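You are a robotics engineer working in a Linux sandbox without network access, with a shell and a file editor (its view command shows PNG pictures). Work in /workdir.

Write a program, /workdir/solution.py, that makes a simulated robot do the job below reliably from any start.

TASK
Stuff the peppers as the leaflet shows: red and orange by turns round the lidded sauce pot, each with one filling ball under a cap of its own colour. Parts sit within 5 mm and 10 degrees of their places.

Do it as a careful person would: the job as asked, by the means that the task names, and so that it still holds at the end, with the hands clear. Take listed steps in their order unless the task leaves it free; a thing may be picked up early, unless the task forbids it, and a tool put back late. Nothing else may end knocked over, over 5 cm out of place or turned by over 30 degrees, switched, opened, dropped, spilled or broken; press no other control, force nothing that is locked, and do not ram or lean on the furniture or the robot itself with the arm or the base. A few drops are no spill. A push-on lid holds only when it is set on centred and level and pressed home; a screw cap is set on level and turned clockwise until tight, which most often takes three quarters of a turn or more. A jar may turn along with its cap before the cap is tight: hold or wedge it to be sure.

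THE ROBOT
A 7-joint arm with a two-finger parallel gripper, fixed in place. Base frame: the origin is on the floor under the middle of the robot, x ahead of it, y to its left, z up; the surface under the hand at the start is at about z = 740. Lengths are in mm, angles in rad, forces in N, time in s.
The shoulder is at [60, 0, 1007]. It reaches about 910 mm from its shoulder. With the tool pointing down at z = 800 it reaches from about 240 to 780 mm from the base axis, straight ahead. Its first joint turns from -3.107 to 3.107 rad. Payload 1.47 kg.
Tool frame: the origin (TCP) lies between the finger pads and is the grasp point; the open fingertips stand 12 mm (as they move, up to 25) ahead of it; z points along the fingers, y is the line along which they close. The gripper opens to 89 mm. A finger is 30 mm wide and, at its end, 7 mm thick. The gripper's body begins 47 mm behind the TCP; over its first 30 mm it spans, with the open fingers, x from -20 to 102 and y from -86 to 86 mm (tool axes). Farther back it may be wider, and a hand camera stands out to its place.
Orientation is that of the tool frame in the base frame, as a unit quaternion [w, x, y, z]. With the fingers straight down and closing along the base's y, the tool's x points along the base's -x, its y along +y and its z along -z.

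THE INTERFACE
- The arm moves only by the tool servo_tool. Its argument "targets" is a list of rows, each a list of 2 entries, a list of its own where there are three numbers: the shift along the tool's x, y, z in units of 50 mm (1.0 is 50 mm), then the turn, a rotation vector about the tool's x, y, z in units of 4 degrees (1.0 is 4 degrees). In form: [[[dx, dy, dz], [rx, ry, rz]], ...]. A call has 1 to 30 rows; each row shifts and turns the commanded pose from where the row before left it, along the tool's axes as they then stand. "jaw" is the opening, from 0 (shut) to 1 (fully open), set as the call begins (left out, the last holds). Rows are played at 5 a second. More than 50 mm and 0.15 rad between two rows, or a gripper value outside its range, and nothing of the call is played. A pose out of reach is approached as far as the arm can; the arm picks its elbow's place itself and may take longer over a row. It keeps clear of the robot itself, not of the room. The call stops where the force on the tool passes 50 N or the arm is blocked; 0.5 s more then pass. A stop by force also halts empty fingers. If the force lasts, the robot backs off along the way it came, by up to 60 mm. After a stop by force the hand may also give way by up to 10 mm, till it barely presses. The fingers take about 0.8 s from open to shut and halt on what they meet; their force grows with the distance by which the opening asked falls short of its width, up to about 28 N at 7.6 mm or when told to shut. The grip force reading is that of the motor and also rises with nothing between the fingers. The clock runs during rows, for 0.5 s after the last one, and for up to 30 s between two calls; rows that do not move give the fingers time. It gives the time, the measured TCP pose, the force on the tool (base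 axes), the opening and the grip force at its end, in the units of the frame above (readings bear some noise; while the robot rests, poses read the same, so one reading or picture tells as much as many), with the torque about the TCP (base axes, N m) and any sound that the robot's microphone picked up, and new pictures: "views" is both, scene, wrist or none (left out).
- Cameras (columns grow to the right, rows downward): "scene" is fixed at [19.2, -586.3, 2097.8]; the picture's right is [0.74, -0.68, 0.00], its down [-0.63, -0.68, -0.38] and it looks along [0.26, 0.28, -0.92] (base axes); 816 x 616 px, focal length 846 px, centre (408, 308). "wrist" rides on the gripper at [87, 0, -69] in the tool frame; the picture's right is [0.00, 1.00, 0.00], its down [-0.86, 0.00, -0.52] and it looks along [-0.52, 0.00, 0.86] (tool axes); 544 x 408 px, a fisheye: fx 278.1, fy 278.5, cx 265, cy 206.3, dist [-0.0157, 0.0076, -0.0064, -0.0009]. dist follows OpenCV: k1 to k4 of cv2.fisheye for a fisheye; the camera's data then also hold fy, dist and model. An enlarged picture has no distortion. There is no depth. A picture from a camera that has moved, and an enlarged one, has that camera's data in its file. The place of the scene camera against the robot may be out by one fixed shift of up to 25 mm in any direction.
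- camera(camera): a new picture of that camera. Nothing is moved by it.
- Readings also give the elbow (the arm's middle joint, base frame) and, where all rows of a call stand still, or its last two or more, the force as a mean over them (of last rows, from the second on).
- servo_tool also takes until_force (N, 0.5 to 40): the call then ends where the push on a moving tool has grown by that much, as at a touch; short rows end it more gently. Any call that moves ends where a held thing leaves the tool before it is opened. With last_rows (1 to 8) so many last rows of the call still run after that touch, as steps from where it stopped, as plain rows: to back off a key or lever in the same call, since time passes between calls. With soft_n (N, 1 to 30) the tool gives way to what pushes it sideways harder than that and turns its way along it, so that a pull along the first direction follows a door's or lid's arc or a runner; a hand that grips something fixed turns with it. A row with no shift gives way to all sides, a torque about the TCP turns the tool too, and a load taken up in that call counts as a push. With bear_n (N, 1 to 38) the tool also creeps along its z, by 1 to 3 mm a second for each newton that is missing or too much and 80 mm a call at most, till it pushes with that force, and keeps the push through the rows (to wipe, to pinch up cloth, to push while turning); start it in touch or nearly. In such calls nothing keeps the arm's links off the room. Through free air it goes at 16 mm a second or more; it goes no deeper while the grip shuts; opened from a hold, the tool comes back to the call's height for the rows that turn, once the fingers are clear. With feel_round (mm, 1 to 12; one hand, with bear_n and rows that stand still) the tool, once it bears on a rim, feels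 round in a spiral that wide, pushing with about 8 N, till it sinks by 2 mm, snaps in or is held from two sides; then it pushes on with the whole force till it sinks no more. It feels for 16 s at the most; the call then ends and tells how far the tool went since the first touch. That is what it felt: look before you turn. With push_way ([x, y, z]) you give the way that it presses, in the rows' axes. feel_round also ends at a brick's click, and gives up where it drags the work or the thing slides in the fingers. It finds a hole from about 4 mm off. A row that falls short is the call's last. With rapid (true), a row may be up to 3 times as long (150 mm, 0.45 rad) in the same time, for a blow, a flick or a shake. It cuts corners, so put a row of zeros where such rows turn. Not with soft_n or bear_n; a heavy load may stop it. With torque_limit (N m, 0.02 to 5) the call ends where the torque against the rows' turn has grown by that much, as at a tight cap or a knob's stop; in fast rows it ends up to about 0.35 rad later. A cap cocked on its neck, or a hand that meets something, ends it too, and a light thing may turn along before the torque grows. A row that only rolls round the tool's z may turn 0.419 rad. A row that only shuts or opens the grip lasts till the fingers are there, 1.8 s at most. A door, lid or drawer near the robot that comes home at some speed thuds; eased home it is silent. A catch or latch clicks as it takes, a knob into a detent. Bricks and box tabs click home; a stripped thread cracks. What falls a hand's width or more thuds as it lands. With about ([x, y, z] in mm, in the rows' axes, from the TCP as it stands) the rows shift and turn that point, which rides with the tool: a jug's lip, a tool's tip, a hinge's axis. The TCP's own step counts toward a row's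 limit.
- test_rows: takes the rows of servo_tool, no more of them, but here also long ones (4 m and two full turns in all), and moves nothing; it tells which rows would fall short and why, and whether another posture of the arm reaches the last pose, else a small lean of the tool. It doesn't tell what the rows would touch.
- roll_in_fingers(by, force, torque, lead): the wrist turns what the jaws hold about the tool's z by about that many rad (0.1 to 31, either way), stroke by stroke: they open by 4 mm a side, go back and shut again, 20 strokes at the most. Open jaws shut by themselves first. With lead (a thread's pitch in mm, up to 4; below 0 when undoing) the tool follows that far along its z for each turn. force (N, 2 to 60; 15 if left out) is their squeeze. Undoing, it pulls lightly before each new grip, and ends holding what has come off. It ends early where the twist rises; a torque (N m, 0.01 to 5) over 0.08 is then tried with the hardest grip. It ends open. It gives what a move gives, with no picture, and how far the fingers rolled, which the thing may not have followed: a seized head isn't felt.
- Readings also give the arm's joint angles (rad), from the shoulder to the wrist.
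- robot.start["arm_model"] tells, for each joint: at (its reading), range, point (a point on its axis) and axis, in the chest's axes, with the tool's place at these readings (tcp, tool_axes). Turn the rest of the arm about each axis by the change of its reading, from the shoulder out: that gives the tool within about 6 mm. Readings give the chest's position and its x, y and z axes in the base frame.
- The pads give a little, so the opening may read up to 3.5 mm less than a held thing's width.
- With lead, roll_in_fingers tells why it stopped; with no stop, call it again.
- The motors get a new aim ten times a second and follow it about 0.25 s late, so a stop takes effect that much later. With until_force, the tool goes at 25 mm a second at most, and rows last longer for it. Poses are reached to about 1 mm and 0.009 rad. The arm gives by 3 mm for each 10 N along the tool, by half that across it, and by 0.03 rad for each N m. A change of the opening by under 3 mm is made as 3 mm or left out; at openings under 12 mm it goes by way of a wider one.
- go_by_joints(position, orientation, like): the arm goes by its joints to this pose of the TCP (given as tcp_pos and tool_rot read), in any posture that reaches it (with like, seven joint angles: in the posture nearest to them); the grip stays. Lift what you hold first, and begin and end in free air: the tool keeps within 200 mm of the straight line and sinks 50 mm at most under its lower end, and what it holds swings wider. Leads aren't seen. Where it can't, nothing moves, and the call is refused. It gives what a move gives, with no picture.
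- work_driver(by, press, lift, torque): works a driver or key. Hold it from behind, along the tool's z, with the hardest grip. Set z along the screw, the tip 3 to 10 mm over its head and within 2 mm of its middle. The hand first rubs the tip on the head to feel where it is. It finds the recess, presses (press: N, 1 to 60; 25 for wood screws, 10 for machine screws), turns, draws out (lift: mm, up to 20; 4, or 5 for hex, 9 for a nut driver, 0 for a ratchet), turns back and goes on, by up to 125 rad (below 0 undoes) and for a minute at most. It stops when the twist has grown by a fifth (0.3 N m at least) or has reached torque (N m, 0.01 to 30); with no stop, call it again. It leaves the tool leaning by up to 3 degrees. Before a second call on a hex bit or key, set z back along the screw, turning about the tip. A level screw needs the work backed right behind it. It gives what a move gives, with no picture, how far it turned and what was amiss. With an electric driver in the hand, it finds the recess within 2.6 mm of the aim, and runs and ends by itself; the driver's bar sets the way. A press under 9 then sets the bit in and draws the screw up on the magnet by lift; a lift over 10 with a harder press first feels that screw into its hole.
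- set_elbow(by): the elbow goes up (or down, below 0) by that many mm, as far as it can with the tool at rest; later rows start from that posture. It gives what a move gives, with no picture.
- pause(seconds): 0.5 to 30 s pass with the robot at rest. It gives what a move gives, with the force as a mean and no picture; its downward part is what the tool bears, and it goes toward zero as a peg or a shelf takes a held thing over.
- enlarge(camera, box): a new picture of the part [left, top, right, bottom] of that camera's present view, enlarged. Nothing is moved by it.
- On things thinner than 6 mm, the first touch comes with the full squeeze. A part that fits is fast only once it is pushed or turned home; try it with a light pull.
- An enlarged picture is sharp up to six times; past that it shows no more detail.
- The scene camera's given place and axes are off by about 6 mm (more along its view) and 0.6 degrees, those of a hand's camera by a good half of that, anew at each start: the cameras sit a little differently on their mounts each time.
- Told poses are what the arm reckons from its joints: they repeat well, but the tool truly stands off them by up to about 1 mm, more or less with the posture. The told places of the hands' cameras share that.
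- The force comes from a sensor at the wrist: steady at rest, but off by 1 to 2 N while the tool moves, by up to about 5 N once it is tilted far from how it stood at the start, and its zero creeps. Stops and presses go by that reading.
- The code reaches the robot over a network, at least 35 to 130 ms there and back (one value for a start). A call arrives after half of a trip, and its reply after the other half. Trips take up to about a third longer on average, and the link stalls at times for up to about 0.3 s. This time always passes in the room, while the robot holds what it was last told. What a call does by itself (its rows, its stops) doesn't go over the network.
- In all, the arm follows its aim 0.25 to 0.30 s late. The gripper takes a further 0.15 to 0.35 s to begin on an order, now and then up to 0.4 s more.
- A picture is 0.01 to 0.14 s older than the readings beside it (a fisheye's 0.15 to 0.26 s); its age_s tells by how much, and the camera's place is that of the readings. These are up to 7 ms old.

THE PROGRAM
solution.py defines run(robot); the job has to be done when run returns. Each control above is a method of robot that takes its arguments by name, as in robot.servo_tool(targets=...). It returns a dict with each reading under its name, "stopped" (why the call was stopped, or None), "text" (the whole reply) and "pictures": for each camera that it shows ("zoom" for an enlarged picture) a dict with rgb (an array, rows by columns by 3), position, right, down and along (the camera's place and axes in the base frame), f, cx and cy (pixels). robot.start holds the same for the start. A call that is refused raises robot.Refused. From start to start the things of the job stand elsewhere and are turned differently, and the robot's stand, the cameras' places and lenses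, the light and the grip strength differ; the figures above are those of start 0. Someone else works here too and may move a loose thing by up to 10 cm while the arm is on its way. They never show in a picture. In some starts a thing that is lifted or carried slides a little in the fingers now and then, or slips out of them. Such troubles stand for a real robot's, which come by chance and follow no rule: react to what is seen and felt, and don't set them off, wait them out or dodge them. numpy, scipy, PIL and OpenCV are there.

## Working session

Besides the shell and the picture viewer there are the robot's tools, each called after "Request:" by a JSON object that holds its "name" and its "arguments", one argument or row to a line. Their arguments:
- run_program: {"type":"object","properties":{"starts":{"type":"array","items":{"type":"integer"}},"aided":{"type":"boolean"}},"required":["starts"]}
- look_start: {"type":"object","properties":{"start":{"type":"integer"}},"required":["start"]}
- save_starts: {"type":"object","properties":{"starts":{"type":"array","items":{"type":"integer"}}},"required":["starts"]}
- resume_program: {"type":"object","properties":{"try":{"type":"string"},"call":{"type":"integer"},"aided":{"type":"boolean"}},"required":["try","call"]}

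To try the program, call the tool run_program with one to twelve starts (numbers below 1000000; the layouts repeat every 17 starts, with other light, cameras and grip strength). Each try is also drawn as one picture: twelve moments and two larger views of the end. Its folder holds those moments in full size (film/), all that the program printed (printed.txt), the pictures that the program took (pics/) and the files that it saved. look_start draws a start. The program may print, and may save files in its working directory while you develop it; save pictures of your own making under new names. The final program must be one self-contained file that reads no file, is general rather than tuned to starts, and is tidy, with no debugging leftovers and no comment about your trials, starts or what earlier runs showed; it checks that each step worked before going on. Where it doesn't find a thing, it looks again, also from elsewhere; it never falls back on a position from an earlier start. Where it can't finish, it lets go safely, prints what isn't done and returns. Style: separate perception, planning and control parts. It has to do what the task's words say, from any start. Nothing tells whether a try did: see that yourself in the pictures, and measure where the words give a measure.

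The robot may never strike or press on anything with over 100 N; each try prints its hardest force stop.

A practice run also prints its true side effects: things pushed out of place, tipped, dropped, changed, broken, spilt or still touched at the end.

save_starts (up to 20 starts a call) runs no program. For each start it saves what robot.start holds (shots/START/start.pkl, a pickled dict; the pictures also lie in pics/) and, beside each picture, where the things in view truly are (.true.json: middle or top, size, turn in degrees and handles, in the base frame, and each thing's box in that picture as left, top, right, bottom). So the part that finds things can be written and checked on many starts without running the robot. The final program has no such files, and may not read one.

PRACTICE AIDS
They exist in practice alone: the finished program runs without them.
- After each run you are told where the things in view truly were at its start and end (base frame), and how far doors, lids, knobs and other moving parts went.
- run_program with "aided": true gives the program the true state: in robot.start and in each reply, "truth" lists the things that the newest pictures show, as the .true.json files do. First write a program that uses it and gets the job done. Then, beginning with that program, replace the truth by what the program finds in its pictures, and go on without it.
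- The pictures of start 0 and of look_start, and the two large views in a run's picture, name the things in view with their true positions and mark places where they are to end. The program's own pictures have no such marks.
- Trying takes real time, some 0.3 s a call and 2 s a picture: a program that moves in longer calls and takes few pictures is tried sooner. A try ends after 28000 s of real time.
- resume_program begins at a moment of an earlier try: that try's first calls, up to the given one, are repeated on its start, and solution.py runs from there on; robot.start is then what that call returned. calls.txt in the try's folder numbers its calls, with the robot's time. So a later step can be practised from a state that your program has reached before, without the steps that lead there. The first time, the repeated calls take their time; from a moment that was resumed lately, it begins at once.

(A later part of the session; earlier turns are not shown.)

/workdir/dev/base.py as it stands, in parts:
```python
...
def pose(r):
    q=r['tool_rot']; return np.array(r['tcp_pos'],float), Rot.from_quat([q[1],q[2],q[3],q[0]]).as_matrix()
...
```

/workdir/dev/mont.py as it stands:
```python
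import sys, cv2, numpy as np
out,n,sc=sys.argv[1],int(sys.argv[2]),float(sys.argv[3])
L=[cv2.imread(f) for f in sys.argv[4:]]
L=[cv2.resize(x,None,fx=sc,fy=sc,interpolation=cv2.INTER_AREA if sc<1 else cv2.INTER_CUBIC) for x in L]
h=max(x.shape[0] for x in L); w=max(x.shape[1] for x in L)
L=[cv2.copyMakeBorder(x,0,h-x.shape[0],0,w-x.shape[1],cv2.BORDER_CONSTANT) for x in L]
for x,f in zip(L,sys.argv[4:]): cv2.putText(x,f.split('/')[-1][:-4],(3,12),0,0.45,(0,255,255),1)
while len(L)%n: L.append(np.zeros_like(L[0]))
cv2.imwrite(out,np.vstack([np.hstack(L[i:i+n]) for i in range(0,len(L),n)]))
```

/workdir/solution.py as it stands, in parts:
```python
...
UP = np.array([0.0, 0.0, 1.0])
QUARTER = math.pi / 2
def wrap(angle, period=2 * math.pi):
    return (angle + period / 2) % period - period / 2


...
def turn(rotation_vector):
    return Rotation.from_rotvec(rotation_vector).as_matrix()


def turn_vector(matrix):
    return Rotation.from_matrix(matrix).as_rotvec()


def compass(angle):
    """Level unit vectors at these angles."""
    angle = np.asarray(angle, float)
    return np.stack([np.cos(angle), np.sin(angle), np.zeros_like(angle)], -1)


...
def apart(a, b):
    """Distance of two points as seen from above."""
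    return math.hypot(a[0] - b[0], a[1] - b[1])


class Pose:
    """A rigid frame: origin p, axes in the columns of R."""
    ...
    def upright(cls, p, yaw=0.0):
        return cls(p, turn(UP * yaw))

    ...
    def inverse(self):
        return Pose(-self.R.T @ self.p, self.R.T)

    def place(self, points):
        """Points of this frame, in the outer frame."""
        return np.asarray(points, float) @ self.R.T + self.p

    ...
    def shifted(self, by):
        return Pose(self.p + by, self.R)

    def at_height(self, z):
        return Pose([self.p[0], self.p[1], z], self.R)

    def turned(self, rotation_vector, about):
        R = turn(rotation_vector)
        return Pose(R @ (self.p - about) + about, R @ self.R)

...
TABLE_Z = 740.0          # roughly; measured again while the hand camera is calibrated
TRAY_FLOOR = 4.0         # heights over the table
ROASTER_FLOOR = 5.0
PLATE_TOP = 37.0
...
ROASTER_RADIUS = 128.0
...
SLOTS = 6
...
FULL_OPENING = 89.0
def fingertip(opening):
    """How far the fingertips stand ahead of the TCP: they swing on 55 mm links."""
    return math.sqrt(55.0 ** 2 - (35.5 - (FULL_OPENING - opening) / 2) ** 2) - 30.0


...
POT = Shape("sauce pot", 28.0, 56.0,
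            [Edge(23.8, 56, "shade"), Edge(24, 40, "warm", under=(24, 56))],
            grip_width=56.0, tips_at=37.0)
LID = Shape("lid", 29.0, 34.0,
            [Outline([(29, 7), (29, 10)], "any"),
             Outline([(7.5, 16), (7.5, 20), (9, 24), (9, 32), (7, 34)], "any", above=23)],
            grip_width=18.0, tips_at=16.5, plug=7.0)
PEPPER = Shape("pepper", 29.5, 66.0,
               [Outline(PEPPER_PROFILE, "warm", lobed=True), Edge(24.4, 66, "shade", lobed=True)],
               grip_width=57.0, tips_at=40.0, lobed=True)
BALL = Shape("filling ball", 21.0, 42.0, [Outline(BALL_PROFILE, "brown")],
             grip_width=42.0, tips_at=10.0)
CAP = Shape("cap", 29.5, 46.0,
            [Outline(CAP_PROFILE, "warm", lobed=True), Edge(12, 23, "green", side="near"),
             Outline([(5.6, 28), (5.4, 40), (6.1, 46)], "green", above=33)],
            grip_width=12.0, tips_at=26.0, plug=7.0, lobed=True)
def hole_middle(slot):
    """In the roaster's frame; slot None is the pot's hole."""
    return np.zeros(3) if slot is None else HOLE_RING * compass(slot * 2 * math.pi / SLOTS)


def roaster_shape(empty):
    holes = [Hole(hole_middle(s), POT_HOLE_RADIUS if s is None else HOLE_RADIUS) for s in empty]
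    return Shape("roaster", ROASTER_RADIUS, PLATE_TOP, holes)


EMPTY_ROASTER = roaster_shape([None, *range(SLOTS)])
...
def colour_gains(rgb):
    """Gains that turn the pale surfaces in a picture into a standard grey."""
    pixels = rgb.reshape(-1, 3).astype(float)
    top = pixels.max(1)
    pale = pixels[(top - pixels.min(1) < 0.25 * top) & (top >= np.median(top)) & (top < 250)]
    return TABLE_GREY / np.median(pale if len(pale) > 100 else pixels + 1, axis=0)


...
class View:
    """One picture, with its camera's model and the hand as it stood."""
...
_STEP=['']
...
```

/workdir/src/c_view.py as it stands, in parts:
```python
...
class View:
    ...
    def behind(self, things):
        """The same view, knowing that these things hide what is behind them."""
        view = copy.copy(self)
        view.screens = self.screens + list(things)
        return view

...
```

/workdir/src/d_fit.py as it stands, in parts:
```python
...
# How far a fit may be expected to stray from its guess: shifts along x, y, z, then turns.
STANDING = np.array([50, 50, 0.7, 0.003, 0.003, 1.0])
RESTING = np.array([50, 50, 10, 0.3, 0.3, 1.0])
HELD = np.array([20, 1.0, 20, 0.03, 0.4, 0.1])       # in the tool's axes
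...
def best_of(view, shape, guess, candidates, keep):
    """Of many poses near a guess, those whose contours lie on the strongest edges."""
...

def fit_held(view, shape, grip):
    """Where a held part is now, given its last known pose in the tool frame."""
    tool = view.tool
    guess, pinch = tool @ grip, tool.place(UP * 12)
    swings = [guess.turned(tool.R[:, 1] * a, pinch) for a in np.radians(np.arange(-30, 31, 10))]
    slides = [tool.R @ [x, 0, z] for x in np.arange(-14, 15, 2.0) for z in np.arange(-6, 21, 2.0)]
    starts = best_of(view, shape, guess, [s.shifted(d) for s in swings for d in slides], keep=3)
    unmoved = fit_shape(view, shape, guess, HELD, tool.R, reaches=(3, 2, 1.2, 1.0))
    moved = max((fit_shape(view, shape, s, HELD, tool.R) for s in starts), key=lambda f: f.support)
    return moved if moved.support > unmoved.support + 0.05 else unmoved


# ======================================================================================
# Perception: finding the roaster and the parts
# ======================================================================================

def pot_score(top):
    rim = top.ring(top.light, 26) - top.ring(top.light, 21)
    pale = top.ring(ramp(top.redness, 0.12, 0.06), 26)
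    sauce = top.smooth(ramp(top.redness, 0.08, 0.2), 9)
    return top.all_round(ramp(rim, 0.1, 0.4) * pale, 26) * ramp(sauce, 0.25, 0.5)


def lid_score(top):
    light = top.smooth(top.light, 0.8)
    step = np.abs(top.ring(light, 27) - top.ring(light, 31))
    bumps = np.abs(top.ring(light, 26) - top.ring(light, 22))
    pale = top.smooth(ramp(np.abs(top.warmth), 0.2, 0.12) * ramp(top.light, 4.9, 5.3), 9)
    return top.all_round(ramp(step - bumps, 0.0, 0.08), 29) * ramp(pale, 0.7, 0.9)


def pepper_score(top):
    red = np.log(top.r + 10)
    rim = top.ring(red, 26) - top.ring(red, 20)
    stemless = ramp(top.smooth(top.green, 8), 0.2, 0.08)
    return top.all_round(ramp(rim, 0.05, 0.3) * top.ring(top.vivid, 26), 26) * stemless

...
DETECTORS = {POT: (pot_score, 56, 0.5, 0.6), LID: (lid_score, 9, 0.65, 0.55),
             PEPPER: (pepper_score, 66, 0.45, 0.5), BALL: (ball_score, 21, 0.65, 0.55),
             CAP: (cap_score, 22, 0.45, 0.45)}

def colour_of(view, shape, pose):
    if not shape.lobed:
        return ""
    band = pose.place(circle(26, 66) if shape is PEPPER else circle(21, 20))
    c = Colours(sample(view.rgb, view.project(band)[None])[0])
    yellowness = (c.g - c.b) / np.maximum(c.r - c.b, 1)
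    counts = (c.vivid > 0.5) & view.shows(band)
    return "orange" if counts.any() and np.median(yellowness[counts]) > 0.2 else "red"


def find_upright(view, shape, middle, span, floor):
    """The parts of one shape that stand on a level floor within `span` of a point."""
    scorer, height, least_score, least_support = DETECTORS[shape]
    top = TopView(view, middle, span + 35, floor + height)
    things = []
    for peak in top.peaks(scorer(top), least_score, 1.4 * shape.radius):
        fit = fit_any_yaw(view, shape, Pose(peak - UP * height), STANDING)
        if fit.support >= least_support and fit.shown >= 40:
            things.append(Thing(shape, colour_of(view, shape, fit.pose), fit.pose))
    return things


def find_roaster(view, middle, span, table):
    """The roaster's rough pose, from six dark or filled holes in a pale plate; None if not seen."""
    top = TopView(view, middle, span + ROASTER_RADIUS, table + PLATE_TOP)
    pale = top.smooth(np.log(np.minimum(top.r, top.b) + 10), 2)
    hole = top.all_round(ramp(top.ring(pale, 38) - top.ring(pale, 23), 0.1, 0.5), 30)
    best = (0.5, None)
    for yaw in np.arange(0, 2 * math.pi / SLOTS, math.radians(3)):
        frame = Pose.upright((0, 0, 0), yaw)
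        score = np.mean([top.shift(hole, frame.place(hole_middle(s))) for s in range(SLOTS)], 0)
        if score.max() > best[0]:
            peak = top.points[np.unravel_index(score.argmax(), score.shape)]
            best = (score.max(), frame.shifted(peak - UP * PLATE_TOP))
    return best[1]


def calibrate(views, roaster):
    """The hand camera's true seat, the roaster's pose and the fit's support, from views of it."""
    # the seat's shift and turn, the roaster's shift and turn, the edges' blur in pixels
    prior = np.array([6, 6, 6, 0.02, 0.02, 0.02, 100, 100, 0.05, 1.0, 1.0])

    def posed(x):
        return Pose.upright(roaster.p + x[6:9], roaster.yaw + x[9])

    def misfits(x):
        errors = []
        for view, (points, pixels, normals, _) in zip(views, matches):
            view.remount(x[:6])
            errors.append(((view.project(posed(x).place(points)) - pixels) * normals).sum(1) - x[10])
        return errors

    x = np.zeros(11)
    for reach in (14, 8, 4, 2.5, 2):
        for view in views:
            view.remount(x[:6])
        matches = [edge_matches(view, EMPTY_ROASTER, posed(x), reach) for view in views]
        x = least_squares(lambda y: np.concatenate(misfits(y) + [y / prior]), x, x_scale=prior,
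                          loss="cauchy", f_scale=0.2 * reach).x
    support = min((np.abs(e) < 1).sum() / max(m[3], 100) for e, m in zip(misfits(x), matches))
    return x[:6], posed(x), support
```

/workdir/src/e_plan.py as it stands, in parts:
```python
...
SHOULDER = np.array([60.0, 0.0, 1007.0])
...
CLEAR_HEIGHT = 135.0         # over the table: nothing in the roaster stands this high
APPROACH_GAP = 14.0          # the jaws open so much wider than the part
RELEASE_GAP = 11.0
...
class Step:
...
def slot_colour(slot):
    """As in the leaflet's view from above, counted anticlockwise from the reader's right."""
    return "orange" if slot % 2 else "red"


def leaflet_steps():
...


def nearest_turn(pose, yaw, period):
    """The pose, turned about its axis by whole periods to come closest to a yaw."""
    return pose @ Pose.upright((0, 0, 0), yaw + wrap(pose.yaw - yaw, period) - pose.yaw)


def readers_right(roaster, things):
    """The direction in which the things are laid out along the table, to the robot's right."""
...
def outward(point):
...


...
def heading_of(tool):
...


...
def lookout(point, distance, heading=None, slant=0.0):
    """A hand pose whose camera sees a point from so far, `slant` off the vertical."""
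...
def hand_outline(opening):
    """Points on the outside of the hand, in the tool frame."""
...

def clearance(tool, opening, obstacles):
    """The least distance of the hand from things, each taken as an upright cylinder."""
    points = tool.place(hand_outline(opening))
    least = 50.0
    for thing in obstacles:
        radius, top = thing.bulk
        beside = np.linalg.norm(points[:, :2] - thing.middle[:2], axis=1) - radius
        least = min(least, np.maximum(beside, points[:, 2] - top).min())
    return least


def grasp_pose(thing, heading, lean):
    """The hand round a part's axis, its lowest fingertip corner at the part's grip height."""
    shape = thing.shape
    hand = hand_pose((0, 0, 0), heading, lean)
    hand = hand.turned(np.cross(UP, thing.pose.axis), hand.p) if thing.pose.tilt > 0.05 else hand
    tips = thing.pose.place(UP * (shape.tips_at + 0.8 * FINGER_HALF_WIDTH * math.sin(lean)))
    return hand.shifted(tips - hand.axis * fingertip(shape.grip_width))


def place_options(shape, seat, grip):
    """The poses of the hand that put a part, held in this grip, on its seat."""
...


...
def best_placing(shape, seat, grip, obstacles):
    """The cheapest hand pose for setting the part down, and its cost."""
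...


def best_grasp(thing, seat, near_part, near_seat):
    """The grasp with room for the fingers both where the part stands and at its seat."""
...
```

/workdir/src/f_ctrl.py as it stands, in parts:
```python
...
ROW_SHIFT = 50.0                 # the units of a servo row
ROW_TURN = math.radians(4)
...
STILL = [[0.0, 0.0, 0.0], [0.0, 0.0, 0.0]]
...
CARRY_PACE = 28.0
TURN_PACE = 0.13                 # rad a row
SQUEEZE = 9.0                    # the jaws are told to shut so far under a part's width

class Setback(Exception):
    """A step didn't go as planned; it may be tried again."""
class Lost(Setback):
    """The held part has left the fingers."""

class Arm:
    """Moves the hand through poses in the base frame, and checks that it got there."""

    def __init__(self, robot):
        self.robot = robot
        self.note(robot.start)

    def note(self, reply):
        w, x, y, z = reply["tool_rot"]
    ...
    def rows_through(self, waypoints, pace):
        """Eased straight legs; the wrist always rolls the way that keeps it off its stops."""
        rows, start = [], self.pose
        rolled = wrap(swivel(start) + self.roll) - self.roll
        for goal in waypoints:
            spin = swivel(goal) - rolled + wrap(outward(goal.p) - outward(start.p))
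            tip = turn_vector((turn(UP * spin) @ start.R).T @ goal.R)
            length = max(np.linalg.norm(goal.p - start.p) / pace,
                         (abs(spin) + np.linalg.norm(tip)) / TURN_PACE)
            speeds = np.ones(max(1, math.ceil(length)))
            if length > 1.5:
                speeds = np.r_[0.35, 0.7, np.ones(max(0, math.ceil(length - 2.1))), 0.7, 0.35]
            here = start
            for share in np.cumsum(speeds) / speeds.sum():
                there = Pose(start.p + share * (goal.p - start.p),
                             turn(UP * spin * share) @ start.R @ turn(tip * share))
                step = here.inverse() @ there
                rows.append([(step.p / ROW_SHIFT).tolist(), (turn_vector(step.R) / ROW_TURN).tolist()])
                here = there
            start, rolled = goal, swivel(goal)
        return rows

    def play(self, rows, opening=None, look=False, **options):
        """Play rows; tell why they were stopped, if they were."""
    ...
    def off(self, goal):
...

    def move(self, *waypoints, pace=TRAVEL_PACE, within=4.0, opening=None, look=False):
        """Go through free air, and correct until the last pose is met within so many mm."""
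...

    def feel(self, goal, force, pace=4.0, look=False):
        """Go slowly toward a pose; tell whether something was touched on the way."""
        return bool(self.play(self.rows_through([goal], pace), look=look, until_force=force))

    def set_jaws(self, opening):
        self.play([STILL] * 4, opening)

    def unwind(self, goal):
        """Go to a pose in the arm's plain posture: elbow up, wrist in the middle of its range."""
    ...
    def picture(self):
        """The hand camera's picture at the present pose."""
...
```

```bash
cd /workdir; python - <<'E'
def sub(f,a,b):
    s=open(f).read(); assert s.count(a)==1,(f,a,s.count(a)); open(f,'w').write(s.replace(a,b))
f='src/d_fit.py'
sub(f,'100, 100, 0.05, 1.0, 1.0]','100, 100, 1.0, 1.0]')
sub(f,'Pose.upright(roaster.p + x[6:9], roaster.yaw + x[9])','Pose.upright((roaster.p[0] + x[6], roaster.p[1] + x[7], TABLE_Z), roaster.yaw + x[8])')
sub(f,'- x[10])','- x[9])')
sub(f,'x = np.zeros(11)','x = np.zeros(len(prior))')
s=open(f).read()
a=s.index('def fit_held'); b=s.index('# =====',a)
s=s[:a]+'''def fit_held(view, shape, grip):
    """Where a held part is now, given its last known pose in the tool frame."""
    tool = view.tool
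    guess, pinch = tool @ grip, tool.place(UP * 12)
    unmoved = fit_shape(view, shape, guess, HELD, tool.R, reaches=(3, 2, 1.2, 1.0))
    swings = [guess.turned(tool.R[:, 1] * a, pinch) for a in np.radians(np.arange(-30, 31, 10))]
    slides = [tool.R @ [x, 0, z] for x in np.arange(-14, 15, 2.0) for z in np.arange(-6, 21, 2.0)]
    starts = best_of(view, shape, guess, [s.shifted(d) for s in swings for d in slides], keep=3)
    moved = max((fit_shape(view, shape, s, HELD, tool.R) for s in starts), key=lambda f: f.support)
    return moved if moved.support > unmoved.support + 0.05 else unmoved


class Grip:
    """How a part sits in the fingers. A fit in free air has a small steady error along the line of
    sight, so only its change since the part stood on its floor is used."""

    def __init__(self, view, part):
        self.part = part
        self.pose = self.first = view.tool.inverse() @ part.pose
        seen = fit_shape(view, part.shape, part.pose, HELD, view.tool.R, reaches=(3, 2, 1.2, 1.0))
        self.error = seen.pose.inverse() @ part.pose

    def check(self, view):
        """Follow the part if it has slid; tell whether it is still seen in the fingers."""
        fit = fit_held(view, self.part.shape, self.pose @ self.error.inverse())
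        seen = fit.support >= 0.4
        if seen:
            now = view.tool.inverse() @ fit.pose @ self.error
            change = self.pose.inverse() @ now
            if np.linalg.norm(change.p) > 1.2 or change.tilt > 0.05:
                self.pose = now
        self.part.pose = view.tool @ self.pose
        return seen


'''+s[b:]
open(f,'w').write(s)

f='src/e_plan.py'
s=open(f).read()
a=s.index('def clearance'); b=s.index('def grasp_pose')
s=s[:a]+'''def clearance(tool, opening, obstacles):
    points = tool.place(hand_outline(opening))
    return min((thing.distance(points).min() for thing in obstacles), default=50.0)


'''+s[b:]
s=s.replace('''def nearest_turn(''','''def base_of(step):
    """The step that puts in what this step's part goes on or into; None for the roaster itself."""
    if step.shape is LID:
        return Step(POT)
    return Step(PEPPER, slot_colour(step.slot), step.slot) if step.shape in (BALL, CAP) else None


class Table:
    """What is known: the roaster, the parts that are in it, and those that still stand about."""

    def __init__(self, roaster):
        self.roaster = roaster
        self.loose = []
        self.placed = {}

    def move_roaster(self, pose):
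        for thing in self.placed.values():
            thing.pose = pose @ self.roaster.inverse() @ thing.pose
        self.roaster = pose

    def empty_holes(self):
        filled = {step.slot for step in self.placed}
        return roaster_shape([slot for slot in (None, *range(SLOTS)) if slot not in filled])

    def others(self, *but):
        return [t for t in self.loose + list(self.placed.values()) if t not in but]

    def around(self, point, *but):
        return [t for t in self.others(*but) if apart(t.middle, point) < 150]

    def seat(self, step):
        """Where a step's part is to be let go."""
        if base_of(step) is None:
            return self.roaster @ Pose(hole_middle(step.slot) + UP * ROASTER_FLOOR)
        base = self.placed[base_of(step)]
        sunk = BALL.tips_at if step.shape is BALL else step.shape.plug
        return base.pose @ Pose(UP * (base.shape.height - sunk))


def entry_depth(shape):
    """How far a part goes down between first being able to touch its seat and resting on it."""
    return BALL.tips_at if shape is BALL else shape.plug or PLATE_TOP - ROASTER_FLOOR


def nearest_turn(''')
open(f,'w').write(s)

f='src/f_ctrl.py'
s=open(f).read()
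a=s.index('    def feel('); b=s.index('    def set_jaws')
s=s[:a]+'''    def travel(self, goal, clear, **options):
        """Up to a clear height, across, and down to a pose."""
        waypoints = [goal.at_height(clear), goal] if goal.p[2] < clear - 2 else [goal]
        if self.pose.p[2] < clear - 2 and apart(self.pose.p, goal.p) > 5:
            waypoints.insert(0, self.pose.at_height(clear))
        self.move(*waypoints, **options)

    def feel(self, goal, beyond=0.0, look=False):
        """Go slowly to a pose and, more slowly, so far below it; tell whether anything was touched."""
        slow = goal.shifted(UP * 3)
        count = max(1, math.ceil(np.linalg.norm(slow.p - self.pose.p) / 4))
        turning = turn_vector(self.pose.R.T @ goal.R)
        path = [Pose(self.pose.p + (slow.p - self.pose.p) * k / count,
                     self.pose.R @ turn(turning * min(1, 2 * k / count))) for k in range(1, count + 1)]
        path += [goal.shifted(UP * z) for z in np.arange(1.5, -beyond - 0.1, -1.5)]
        rows = [row_between(a, b) for a, b in zip([self.pose] + path, path)]
        return bool(self.play(rows, look=look, until_force=TOUCH_FORCE))

'''+s[b:]
s=s.replace('''                step = here.inverse() @ there
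                rows.append([(step.p / ROW_SHIFT).tolist(), (turn_vector(step.R) / ROW_TURN).tolist()])
''','''                rows.append(row_between(here, there))
''').replace('''class Arm:''','''def row_between(here, there):
    step = here.inverse() @ there
    return [(step.p / ROW_SHIFT).tolist(), (turn_vector(step.R) / ROW_TURN).tolist()]


class Arm:''').replace('SQUEEZE = 9.0 ','TOUCH_FORCE = 4.0\nSQUEEZE = 9.0 ')
open(f,'w').write(s)
E
cat > src/g_job.py <<'E'
# ======================================================================================
# The job
# ======================================================================================

TRIES = 5                        # for one step
MOVED_AT_MOST = 125.0            # a loose thing is looked for so far round its last place
CLEAR_Z = TABLE_Z + CLEAR_HEIGHT
FLOORS = (TABLE_Z + TRAY_FLOOR, TABLE_Z)
SURVEY_SPOTS = [(-400, 0), (-250, 0), (250, 0), (400, 0)]        # in the roaster's frame
SEARCH_SPOTS = [(x, y) for x in (-460, -320, -180, 180, 320, 460) for y in (-70, 70)]
CALIBRATION_VIEWS = [(-80, 230, 20), (-40, 280, 0), (0, 190, 30), (40, 300, 10), (85, 210, 20)]


class Cook:
    def __init__(self, robot):
        self.arm = Arm(robot)
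        self.gains = colour_gains(self.arm.picture()["rgb"])
        self.mount = np.zeros(6)
        self.table = None
        self.grip = None

    # ---- looking ----

    def look(self):
        return View(self.arm.picture(), self.arm.pose, self.arm.opening, self.gains, self.mount)

    def go(self, goal, **options):
        """Travel with the fingers, and whatever they hold, above everything on the table."""
        below = fingertip(0) + 5
        if self.grip is None:
            return self.arm.travel(goal, CLEAR_Z + below, **options)
        below = max(below, -(goal.R @ self.grip.pose.p)[2] + 5)
        return self.arm.travel(goal, CLEAR_Z + below, pace=CARRY_PACE, **options)

    def look_from(self, pose, opening=None):
        self.go(pose, look=True, within=10, opening=opening)
        return self.look()

    def find_and_measure_roaster(self):
        """Find the roaster, and use its holes to calibrate the hand camera."""
        self.arm.move(self.arm.pose.at_height(max(self.arm.pose.p[2], TABLE_Z + 360)), within=10)
        for direction in (0.25, 0.7, -0.3, 0.25):
            spot = SHOULDER * [1, 1, 0] + 470 * compass(direction) + UP * TABLE_Z
            self.arm.unwind(lookout(spot, 470))
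            self.gains = colour_gains(self.arm.picture()["rgb"])
            view = self.look()
            roaster = find_roaster(view, spot, 400, TABLE_Z)
            if roaster is None:
                continue
            roaster = fit_shape(view, EMPTY_ROASTER, roaster, STANDING).pose
            top = roaster.place(UP * PLATE_TOP)
            views = [self.look_from(lookout(top, distance, outward(top) + math.radians(side), math.radians(slant)))
                     for side, distance, slant in CALIBRATION_VIEWS]
            mount, roaster, support = calibrate(views, roaster)
            if support > 0.5:
                self.mount = mount
                self.table = Table(nearest_turn(roaster, outward(roaster.p) - QUARTER, 2 * math.pi / SLOTS))
                return
        raise Setback("the roaster wasn't found")

    def survey(self, spots, distance, shapes):
        """List the loose parts of these shapes: those that two views put in the same place."""
        table, sightings = self.table, []
        for x, y in spots:
            spot = table.roaster.place([x, y, 0])
            view = self.look_from(lookout(spot, distance, slant=0.1), FULL_OPENING)
            for shape in shapes:
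                sightings += [(view, thing) for thing in find_upright(view, shape, spot, 280, FLOORS[0])
                              if apart(thing.pose.p, table.roaster.p) > ROASTER_RADIUS]
        table.loose = [t for t in table.loose if t.shape not in shapes] + agreed_on(sightings)

    def prepare(self):
        self.find_and_measure_roaster()
        self.survey(SURVEY_SPOTS, 330, list(DETECTORS))
        table = self.table
        table.roaster = nearest_turn(table.roaster, readers_right(table.roaster, table.loose), 2 * math.pi / SLOTS)

    # ---- picking up ----

    def plan_grasp(self, part, step):
        seat = self.table.seat(step)
        grasp = best_grasp(part, seat, self.table.around(part.middle, part),
                           self.table.around(seat.p, part, self.table.placed.get(base_of(step))))
        if grasp is None:
            raise Setback("it is out of reach")
        return grasp

    def find_part(self, step):
        """Choose a part for the step, and see from straight above that it is there."""
        table = self.table
        for search in (None, (SURVEY_SPOTS, 330), (SEARCH_SPOTS, 260)):
            if search:
                self.survey(*search, [step.shape])
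            for _ in range(2 * SLOTS):
                fitting = [t for t in table.loose if t.kind == (step.shape, step.colour)]
                if not fitting:
                    break
                part = min(fitting, key=lambda t: apart(t.pose.p, table.roaster.p))
                before = part.pose.p
                above = lookout(before, 265, heading_of(self.plan_grasp(part, step)))
                view = self.look_from(above, step.shape.grip_width + APPROACH_GAP)
                if not follow_parts(view, part, table.loose, table.placed.values(), MOVED_AT_MOST, FLOORS[0]):
                    table.loose.remove(part)
                elif apart(part.pose.p, before) < 25:
                    return part
        raise Setback("no such part was found")

    def pick_up(self, part, step):
        arm, shape = self.arm, step.shape
        rise = UP * (shape.height - shape.tips_at + 20)
        grasp = self.plan_grasp(part, step)
        self.go(grasp.shifted(rise), look=True, opening=shape.grip_width + APPROACH_GAP)
        view = self.look().behind(self.table.around(part.middle, part))
        fit = fit_on_floor(view, part, FLOORS)
        if not found(fit, shape) or apart(fit.pose.p, part.pose.p) > 8:
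            raise Setback("it isn't where it was a moment ago")
        grasp = grasp.shifted(fit.pose.p - part.pose.p)
        part.pose = fit.pose
        if apart(arm.pose.p, grasp.p) > 2:
            arm.move(grasp.shifted(rise), within=2)
        if arm.feel(grasp) and arm.pose.p[2] > grasp.p[2] + 3:
            raise Setback("the fingers met something on the way down")
        arm.set_jaws(shape.grip_width - SQUEEZE, look=True)
        if not -4.5 < arm.opening - shape.grip_width < 4:
            raise Setback("the fingers didn't close on it")
        view = self.look().behind(self.table.around(part.middle, part))
        fit = fit_shape(view, shape, part.pose, STANDING)
        if not found(fit, shape):
            raise Setback("it isn't seen between the fingers")
        part.pose = fit.pose
        self.grip = Grip(view, part)
        self.table.loose.remove(part)

    # ---- setting down ----

    def check_grip(self):
        """Look at the held part; returns the view, with that part as a screen."""
        view = self.look()
        closed = self.arm.opening < self.grip.part.shape.grip_width - 6
        if not self.grip.check(view) and closed:
            raise Lost("it is no longer in the fingers")
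        return view.behind([self.grip.part])

    def check_seat(self, view, step):
        """Refit what the part goes into or onto; tell whether that is where it was."""
        table = self.table
        base = table.placed.get(base_of(step))
        if base is None:
            fit = fit_shape(view.behind(table.around(table.roaster.p)), table.empty_holes(), table.roaster, SETTLED)
            if fit.support > 0.5:
                table.move_roaster(fit.pose)
            return fit.support > 0.5
        inside = table.placed.get(Step(BALL, "", step.slot))
        fit = fit_shape(view.behind(table.around(base.middle, base, inside)), base.shape, base.pose, SETTLED)
        if found(fit, base.shape):
            base.pose = fit.pose
        return found(fit, base.shape)

    def plan_placing(self, step):
        seat = self.table.seat(step)
        goal, cost = best_placing(step.shape, seat, self.grip.pose,
                                  self.table.around(seat.p, self.table.placed.get(base_of(step))))
        if cost == math.inf:
            raise Setback("its seat can't be reached in this grip")
        return goal

    def over(self, goal):
        """A pose above and behind a placing pose, from which the camera sees past the held part."""
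        foot = goal.place(self.grip.pose.p)
        return goal.shifted(UP * (CLEAR_Z + 5 - foot[2]) - 35 * compass(heading_of(goal)))

    def set_down(self, step):
        arm, shape = self.arm, step.shape
        self.go(self.over(self.plan_placing(step)), look=True)
        if not self.check_seat(self.check_grip(), step):
            raise Setback("its seat isn't where it was")
        rise = UP * (entry_depth(shape) + 9)
        for _ in range(3):
            goal = self.plan_placing(step)
            self.go(goal.shifted(rise), look=True)
            self.check_seat(self.check_grip(), step)
            aim = self.grip.pose
            seat = self.table.seat(step)
            goal = min(place_options(shape, seat, aim), key=lambda pose: arm.off(pose)[1])
            if apart(arm.pose.p, goal.p) > 1.0:
                arm.move(goal.shifted(rise), pace=10, within=1.5)
            touched = arm.feel(goal, beyond=6)
            height = arm.pose.p[2] - goal.p[2]
            if touched and height < 3:
                break
            arm.move(arm.pose.at_height(goal.p[2] + rise[2]), pace=10)
        else:
            raise Setback("it doesn't go into its seat")
        lookout_pose = self.over(goal)
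        part, self.grip = self.grip.part, None
        arm.set_jaws(shape.grip_width + RELEASE_GAP)
        part.pose = self.table.seat(step)
        self.table.placed[step] = part
        self.look_from(lookout_pose)

    def check_placed(self, step):
        view, table = self.look(), self.table
        part = table.placed[step]
        if step.shape is BALL:
            pepper = table.placed[base_of(step)]
            part.pose = pepper.pose @ Pose(UP * 4)
            return
        base = table.placed.get(base_of(step))
        inside = table.placed.get(Step(BALL, "", step.slot))
        fit = fit_shape(view.behind(table.around(part.middle, part, base, inside)), step.shape, part.pose, SETTLED)
        if found(fit, step.shape):
            part.pose = fit.pose

    def do(self, step):
        for _ in range(TRIES):
            try:
                if self.grip is None:
                    self.pick_up(self.find_part(step), step)
                self.set_down(step)
                self.check_placed(step)
                return
            except Lost as trouble:
                print(f"{step}: {trouble}")
                self.look_from(lookout(self.arm.pose.p * [1, 1, 0] + UP * TABLE_Z, 330), FULL_OPENING)
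                raise
            except Setback as trouble:
                print(f"{step}: {trouble}; trying again")
                if self.grip is None:
                    self.arm.set_jaws(max(self.arm.opening, step.shape.grip_width + APPROACH_GAP))
        raise Setback("it failed too often")


def run(robot):
    cook, todo = Cook(robot), leaflet_steps()
    try:
        cook.prepare()
        while todo:
            cook.do(todo[0])
            todo.pop(0)
        cook.look_from(lookout(cook.table.roaster.p, 330))
        print("Done: the pot is lidded and the six peppers are stuffed and capped.")
    except Setback as trouble:
        print(f"Stopped: {trouble}. Not done: {'; '.join(map(str, todo))}.")
E
python - <<'E'
def sub(f,a,b):
    s=open(f).read(); assert s.count(a)==1,(f,a,s.count(a)); open(f,'w').write(s.replace(a,b))
f='/workdir/src/d_fit.py'
sub(f,'RESTING =','SETTLED = np.array([50, 50, 0.1, 0.003, 0.003, 0.05])\nRESTING =')
sub(f,'STANDING = np.array([50, 50, 0.7,','STANDING = np.array([50, 50, 0.1,')
sub(f,'''def colour_of(''','''def found(fit, shape):
    return fit.support >= DETECTORS[shape][3] and fit.shown >= 24


def colour_of(''')
sub(f,"    scorer, height, least_score, least_support = DETECTORS[shape]","    scorer, height, least_score, _ = DETECTORS[shape]")
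sub(f,"        if fit.support >= least_support and fit.shown >= 40:","        if found(fit, shape) and fit.shown >= 40:")
sub(f,'''def find_roaster(''','''def agreed_on(sightings):
    """Of (view, thing) pairs, the things that a second view puts in the same place."""
    things = []
    for view, thing in sorted(sightings, key=lambda pair: apart(pair[0].camera.p, pair[1].pose.p)):
        confirmed = any(other.kind == thing.kind and apart(other.pose.p, thing.pose.p) < 9
                        and apart(second.camera.p, view.camera.p) > 40 for second, other in sightings)
        if confirmed and all(apart(t.pose.p, thing.pose.p) > 30 for t in things):
            things.append(thing)
    return things


def follow_parts(view, part, loose, placed, span, floor):
    """Bring a part and its loose neighbours up to date from a view; tell whether the part is in it."""
    centre = part.pose.p
    near = [t for t in loose if apart(t.pose.p, centre) < span]
    seen = [s for shape in {t.shape for t in near} for s in find_upright(view, shape, centre, span, floor)
            if all(apart(s.pose.p, t.pose.p) > 25 for t in placed)]
    strays = []
    for sighting in seen:
        same = [t for t in loose if t.kind == sighting.kind and apart(t.pose.p, sighting.pose.p) < 15]
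        if same:
            same[0].pose = sighting.pose
            near = [t for t in near if t is not same[0]]
        else:
            strays.append(sighting)
    for thing in sorted(near, key=lambda t: t is not part):
        moved = [s for s in strays if s.kind == thing.kind and apart(s.pose.p, thing.pose.p) < span]
        if moved:
            thing.pose = moved[0].pose
            strays.remove(moved[0])
            near.remove(thing)
    return part not in near


def fit_on_floor(view, part, floors):
    """Refit a part that was seen from above, on the floor that keeps it nearest to that place."""
    fits = [fit_shape(view, part.shape, part.pose.at_height(z), STANDING) for z in floors]
    return min(fits, key=lambda fit: apart(fit.pose.p, part.pose.p) + 0.3 * abs(fit.pose.p[2] - floors[0]))


def find_roaster(''')
sub('/workdir/src/f_ctrl.py','''    def set_jaws(self, opening):
        self.play([STILL] * 4, opening)''','''    def set_jaws(self, opening, look=False):
        self.play([STILL] * 4, opening, look)''')
E
cat > dev/dbg.py <<'E'


# ---- development wrapper (not part of the final program) ----
import pickle as _pickle, time as _time, traceback as _tb, sys as _sys
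np.set_printoptions(linewidth=200,suppress=True,precision=1)
_VIEWS=[]; _STEP=['']; _LOG=open('log.txt','w'); _TRUTH=[None]; _DEPTH=[0]; _CALL=[0]
def _log(*a): print(*a,file=_LOG,flush=True)
def _callers(n=2,k=5):
    names=[]; f=_sys._getframe(n)
    while f and len(names)<k:
        if f.f_code.co_name[0] not in '_<': names.append(f.f_code.co_name)
        f=f.f_back
    return names
_vinit=View.__init__
def _vi(self,picture,tool,opening,gains,mount=np.zeros(6),*a,**k):
    _vinit(self,picture,tool,opening,gains,mount,*a,**k)
    self.no=len(_VIEWS); by=_callers()
    _VIEWS.append(dict(pic={kk:vv for kk,vv in picture.items() if kk!='rgb'},sig=int(picture['rgb'][::7,::7].astype(np.int64).sum()),p=tool.p,R=tool.R,opening=opening,gains=gains,mount=np.array(mount),by=by,step=_STEP[0],fits=[],truth=_TRUTH[0]))
    _log('  view',self.no,by[1:4])
View.__init__=_vi
def _near_truth(shape,pose):
    key={'pepper':'hollow','cap':'cap','filling ball':'ball','roaster':'roaster','sauce pot':'pot','lid':'lid'}[shape.name]
    T=[t for t in (_TRUTH[0] or []) if key in t['name'] and 'centre' in t]
    if not T: return ''
    m=pose.place(UP*shape.height/2); t=min(T,key=lambda t:np.linalg.norm(m-t['centre']))
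    if np.linalg.norm(m-t['centre'])>40: return ''
    return f"| err {m-t['centre']} yaw {np.degrees(wrap(pose.yaw-np.radians(t['yaw']),QUARTER)):.0f} tilt {t.get('tilt')}"
def _fitlog(fn):
    def w(view,shape,*a,**k):
        _DEPTH[0]+=1
        try: f=fn(view,shape,*a,**k)
        finally: _DEPTH[0]-=1
        if _DEPTH[0]==0:
            by=_callers(k=1)[0]
            if by in('find_upright',) and not found(f,shape): return f
            _VIEWS[view.no]['fits'].append((shape.name,f.pose.p,f.pose.R,f.support,by,[(t.shape.name,t.pose.p,t.pose.R) for t in view.screens]))
            if by!='find_upright':
                rel=view.tool.inverse()@f.pose
                _log(f'    {by}/{fn.__name__} {shape.name} {f.pose.p} yaw {np.degrees(f.pose.yaw):.0f} tilt {np.degrees(f.pose.tilt):.1f} sup {f.support:.2f}/{f.shown} tool {rel.p}',_near_truth(shape,f.pose))
        return f
    return w
fit_shape=_fitlog(fit_shape); fit_any_yaw=_fitlog(fit_any_yaw); fit_held=_fitlog(fit_held)
_note=Arm.note
def _n(self,reply):
    _note(self,reply)
    if reply.get('truth'): _TRUTH[0]=reply['truth'] if isinstance(reply['truth'],list) else reply['truth'].get('things')
    _log(f"  t={reply['clock']:.0f} {'/'.join(_callers(k=3)[::-1])} {self.pose.p} tilt {180-np.degrees(self.pose.tilt):.0f} j7 {self.roll:.1f} open {self.opening} g {reply['grasp_force']} F {reply['wrist_force']}",reply.get('stopped') or '',[l for l in reply.get('text','').split('\n') if 'sound' in l or 'heard' in l] or '')
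Arm.note=_n
_do=Cook.do
def _d(self,step,*a,**k):
    _STEP[0]=str(step); _log('STEP',step); return _do(self,step,*a,**k)
Cook.do=_d
_sv=Cook.survey
def _s(self,*a,**k):
    r=_sv(self,*a,**k); _log('SURVEY mount',self.mount[:3],np.degrees(self.mount[3:]).round(2).tolist(),'roaster',self.table.roaster.p,round(np.degrees(self.table.roaster.yaw),1))
    _log('   ',[(t.colour[:1]+t.shape.name[:3],t.pose.p[:2].round().astype(int).tolist()) for t in self.table.loose]); return r
Cook.survey=_s
_si=Setback.__init__
def _sb(self,*a): _si(self,*a); _log('!!',type(self).__name__,*a)
Setback.__init__=_sb
_run=run
def run(robot):
    t=_time.time()
    try: _run(robot)
    except Exception: _tb.print_exc(); _log(_tb.format_exc())
    finally:
        _pickle.dump(_VIEWS,open('views.pkl','wb')); print('real',round(_time.time()-t),'cpu',round(_time.process_time()),'views',len(_VIEWS))
E
cat > mk.sh <<'E'
#!/bin/sh
# ./mk.sh dev | final
cd /workdir
python - "$1" <<'P'
import sys,glob
parts=[open(f).read().strip('\n') for f in sorted(glob.glob('src/[a-y]_*.py'))]
s='\n\n\n'.join(parts)+'\n'
if sys.argv[1]=='dev': s+=open('dev/dbg.py').read()
open('solution.py','w').write(s)
compile(s,'solution.py','exec')
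P
python -m pyflakes solution.py 2>/dev/null; wc -l solution.py
E
chmod +x mk.sh; ./mk.sh dev
```

```text
1418 solution.py
```

Request:
{"name": "run_program", "arguments": {
  "starts": [0],
  "aided": true
}}

```text
start 0: the program ran to its end; ended at 355 s after 108 calls; force stops 0; side effects: none; picture: runs/009_start0/film.png
truly, at the start (base frame, mm): pepper roaster middle [440.0, -166.0, 758.0], turned -90.0 degrees; red hollow pepper middle [275.0, 213.0, 777.0], turned -86.0 degrees; red pepper cap middle [440.0, 141.0, 767.0], turned -86.0 degrees; filling ball middle [315.0, -407.0, 765.0], turned -86.0 degrees; orange hollow pepper middle [281.0, 131.0, 777.0], turned -49.0 degrees; orange pepper cap middle [435.0, 223.0, 767.0], turned -33.0 degrees; filling ball middle [321.0, -485.0, 765.0], turned -25.0 degrees; red hollow pepper middle [286.0, 49.0, 777.0], turned -12.0 degrees; red pepper cap middle [515.0, 228.0, 767.0], turned 20.0 degrees; filling ball middle [326.0, -563.0, 765.0], turned 36.0 degrees; orange hollow pepper middle [360.0, 136.0, 777.0], turned 25.0 degrees; orange pepper cap middle [445.0, 59.0, 767.0], turned 73.0 degrees; filling ball middle [390.0, -402.0, 765.0], turned 97.0 degrees; red hollow pepper middle [355.0, 218.0, 777.0], turned 62.0 degrees; red pepper cap middle [525.0, 64.0, 767.0], turned 126.0 degrees; filling ball middle [395.0, -479.0, 765.0], turned 158.0 degrees
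truly, at the end (base frame, mm): pepper roaster middle [440.0, -166.0, 758.0], turned -90.0 degrees; red hollow pepper middle [275.0, 213.0, 777.0], turned -86.0 degrees; red pepper cap middle [440.0, 141.0, 767.0], turned -86.0 degrees; filling ball middle [315.0, -407.0, 765.0], turned -86.0 degrees; orange pepper cap middle [435.0, 223.0, 767.0], turned -33.0 degrees; filling ball middle [321.0, -485.0, 765.0], turned -25.0 degrees; red hollow pepper middle [286.0, 49.0, 777.0], turned -12.0 degrees; red pepper cap middle [515.0, 228.0, 767.0], turned 20.0 degrees; filling ball middle [326.0, -563.0, 765.0], turned 36.0 degrees; filling ball middle [390.0, -402.0, 765.0], turned 97.0 degrees; red pepper cap middle [525.0, 64.0, 767.0], turned 126.0 degrees; filling ball middle [395.0, -479.0, 765.0], turned 158.0 degrees; orange pepper cap middle [520.0, 146.0, 767.0], turned 179.0 degrees; filling ball middle [401.0, -557.0, 765.0], turned -141.0 degrees; sauce pot middle [511.0, -416.0, 772.0], turned -86.0 degrees; sauce pot lid middle [519.0, -525.0, 761.0], turned -86.0 degrees
sauce pot in the middle: no such part was found; trying again
sauce pot in the middle: no such part was found; trying again
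sauce pot in the middle: no such part was found; trying again
sauce pot in the middle: no such part was found; trying again
sauce pot in the middle: no such part was found; trying again
Stopped: it failed too often. Not done: sauce pot in the middle; lid in the middle; red pepper in place 1; orange pepper in place 2; red pepper in place 3; orange pepper in place 4; red pepper in place 5; orange pepper in place 6; filling ball in place 1; filling ball in place 2; filling ball in place 3; filling ball in place 4; filling ball in place 5; filling ball in place 6; red cap in place 1; orange cap in place 2; red cap in place 3; orange cap in place 4; red cap in place 5; orange cap in place 6.
real 240 cpu 95 views 101
```

```bash
cd /workdir; head -50 runs/009_start0/log.txt | cut -c1-330; python dev/mont.py pics/a.png 4 0.8 $(ls runs/009_start0/pics/*wrist*.png | sed -n 8,15p)
```

```text
  t=0 run/run [484.6 224.2 984.1] tilt 0 j7 -2.7 open 88.8 g 0.1 F [0.0, 0.0, 0.0]  
  t=2 find_and_measure_roaster/move/play [ 484.7  223.9 1100.4] tilt 0 j7 -2.7 open 88.8 g 0.1 F [-0.1, 0.0, 0.1]  
  t=6 prepare/find_and_measure_roaster/unwind [ 460.1  102.4 1114.5] tilt 20 j7 -0.0 open 88.8 g 0.2 F [-0.1, 0.3, 0.1]  
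  view 0 ['find_and_measure_roaster', 'prepare', 'run']
    find_and_measure_roaster/fit_shape roaster [ 441.9 -173.5  740. ] yaw 30 tilt 0.1 sup 0.95/278 tool [-208.2  264.8  321.3] | err [ 1.9 -7.5  0.5] yaw 30 tilt 0
  t=12 travel/move/play [ 444.3 -167.3  924.6] tilt 0 j7 1.4 open 88.8 g 0.1 F [0.2, 0.0, 0.0]  
  view 1 ['look_from', 'find_and_measure_roaster', 'prepare']
  t=15 travel/move/play [ 417.7 -122.3  961.8] tilt 20 j7 1.1 open 88.8 g 0.0 F [-0.3, -0.2, 0.4]  
  view 2 ['look_from', 'find_and_measure_roaster', 'prepare']
  t=18 travel/move/play [ 439.9 -173.   887.5] tilt 10 j7 -0.0 open 88.8 g 0.0 F [0.3, 0.1, -0.2]  
  view 3 ['look_from', 'find_and_measure_roaster', 'prepare']
  t=21 travel/move/play [ 422.3 -179.9  988.9] tilt 10 j7 -0.7 open 88.8 g 0.2 F [0.0, 0.1, -0.1]  
  view 4 ['look_from', 'find_and_measure_roaster', 'prepare']
  t=24 travel/move/play [ 435.7 -185.4  904.6] tilt 0 j7 -1.5 open 88.8 g 0.0 F [-0.1, -0.1, 0.1]  
  view 5 ['look_from', 'find_and_measure_roaster', 'prepare']
  t=28 travel/move/play [413.  216.8 977.8] tilt 14 j7 -0.1 open 88.8 g 0.0 F [0.0, 0.1, -0.2]  
  view 6 ['look_from', 'survey', 'prepare']
  t=34 travel/move/play [408.6  76.2 979.5] tilt 14 j7 -0.1 open 88.8 g 0.0 F [0.0, 0.0, 0.1]  
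  view 7 ['look_from', 'survey', 'prepare']
  t=42 travel/move/play [ 417.2 -392.1  978.5] tilt 14 j7 -0.0 open 88.8 g 0.1 F [-0.4, 0.0, 0.3]  
  view 8 ['look_from', 'survey', 'prepare']
  t=47 travel/move/play [ 421.5 -538.7  979.2] tilt 14 j7 -0.1 open 88.8 g 0.0 F [-0.3, -0.3, 0.4]  
  view 9 ['look_from', 'survey', 'prepare']
SURVEY mount [-2.6  0.2  3.3] [0.21, -0.15, -0.15] roaster [ 440.6 -166.5  740. ] -90.1
    [('ocap', [447, 59]), ('ocap', [436, 223]), ('sau', [511, -416]), ('rcap', [515, 228]), ('rcap', [441, 140]), ('rcap', [526, 64]), ('fil', [402, -557]), ('ocap', [521, 145]), ('fil', [396, -480]), ('fil', [390, -402]), ('lid', [519, -526]), ('opep', [367, 53]), ('rpep', [357, 217]), ('opep', [362, 135]), ('fil', [327, -563])
STEP sauce pot in the middle
  t=53 travel/move/play [ 469.1 -376.8  913.5] tilt 20 j7 -0.1 open 70.0 g 0.1 F [-0.5, -0.1, 0.2]  
  view 10 ['look_from', 'find_part', 'do']
  t=58 travel/move/play [412.8 216.2 979.9] tilt 14 j7 -0.1 open 88.8 g 0.0 F [-0.1, 0.1, 0.0]  
  view 11 ['look_from', 'survey', 'find_part']
  t=61 travel/move/play [407.8  75.4 979.7] tilt 14 j7 -0.0 open 88.8 g 0.0 F [0.0, 0.3, 0.2]  
  view 12 ['look_from', 'survey', 'find_part']
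  t=65 travel/move/play [ 415.7 -392.8  978.2] tilt 14 j7 -0.0 open 88.8 g 0.0 F [-0.3, 0.0, 0.2]  
  view 13 ['look_from', 'survey', 'find_part']
  t=68 travel/move/play [ 422.1 -538.1  978.3] tilt 14 j7 -0.2 open 88.8 g 0.2 F [-0.3, 0.0, 0.3]  
  view 14 ['look_from', 'survey', 'find_part']
SURVEY mount [-2.6  0.2  3.3] [0.21, -0.15, -0.15] roaster [ 440.6 -166.5  740. ] -90.1
    [('ocap', [447, 59]), ('ocap', [436, 223]), ('rcap', [515, 228]), ('rcap', [441, 140]), ('rcap', [526, 64]), ('fil', [402, -557]), ('ocap', [521, 145]), ('fil', [396, -480]), ('fil', [391, -402]), ('lid', [520, -526]), ('opep', [367, 53]), ('rpep', [357, 217]), ('opep', [362, 135]), ('fil', [327, -563]), ('fil', [321, -486])
  t=70 travel/move/play [ 469.5 -376.3  914.3] tilt 20 j7 -0.1 open 70.0 g 0.1 F [-0.5, -0.1, 0.3]  
  view 15 ['look_from', 'find_part', 'do']
  t=76 travel/move/play [342.7 265.6 909.9] tilt 14 j7 -0.1 open 88.8 g 0.0 F [-0.2, 0.0, -0.1]  
  view 16 ['look_from', 'survey', 'find_part']
  t=78 travel/move/play [478.9 271.  909.4] tilt 14 j7 -0.0 open 88.8 g 0.0 F [-0.2, 0.1, 0.3]  
  view 17 ['look_from', 'survey', 'find_part']
  t=81 travel/move/play [334.5 136.8 909. ] tilt 15 j7 -0.1 open 88.8 g 0.0 F [-0.1, 0.0, 0.1]  
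  view 18 ['look_from', 'survey', 'find_part']
  t=84 travel/move/play [473.9 140.3 909.5] tilt 14 j7 -0.0 open 88.8 g 0.2 F [-0.2, 0.1, 0.2]  
  view 19 ['look_from', 'survey', 'find_part']
  t=87 travel/move/play [331.9  11.3 909.4] tilt 14 j7 0.0 open 88.8 g 0.1 F [-0.3, 0.0, 0.3]  
  view 20 ['look_from', 'survey', 'find_part']
```

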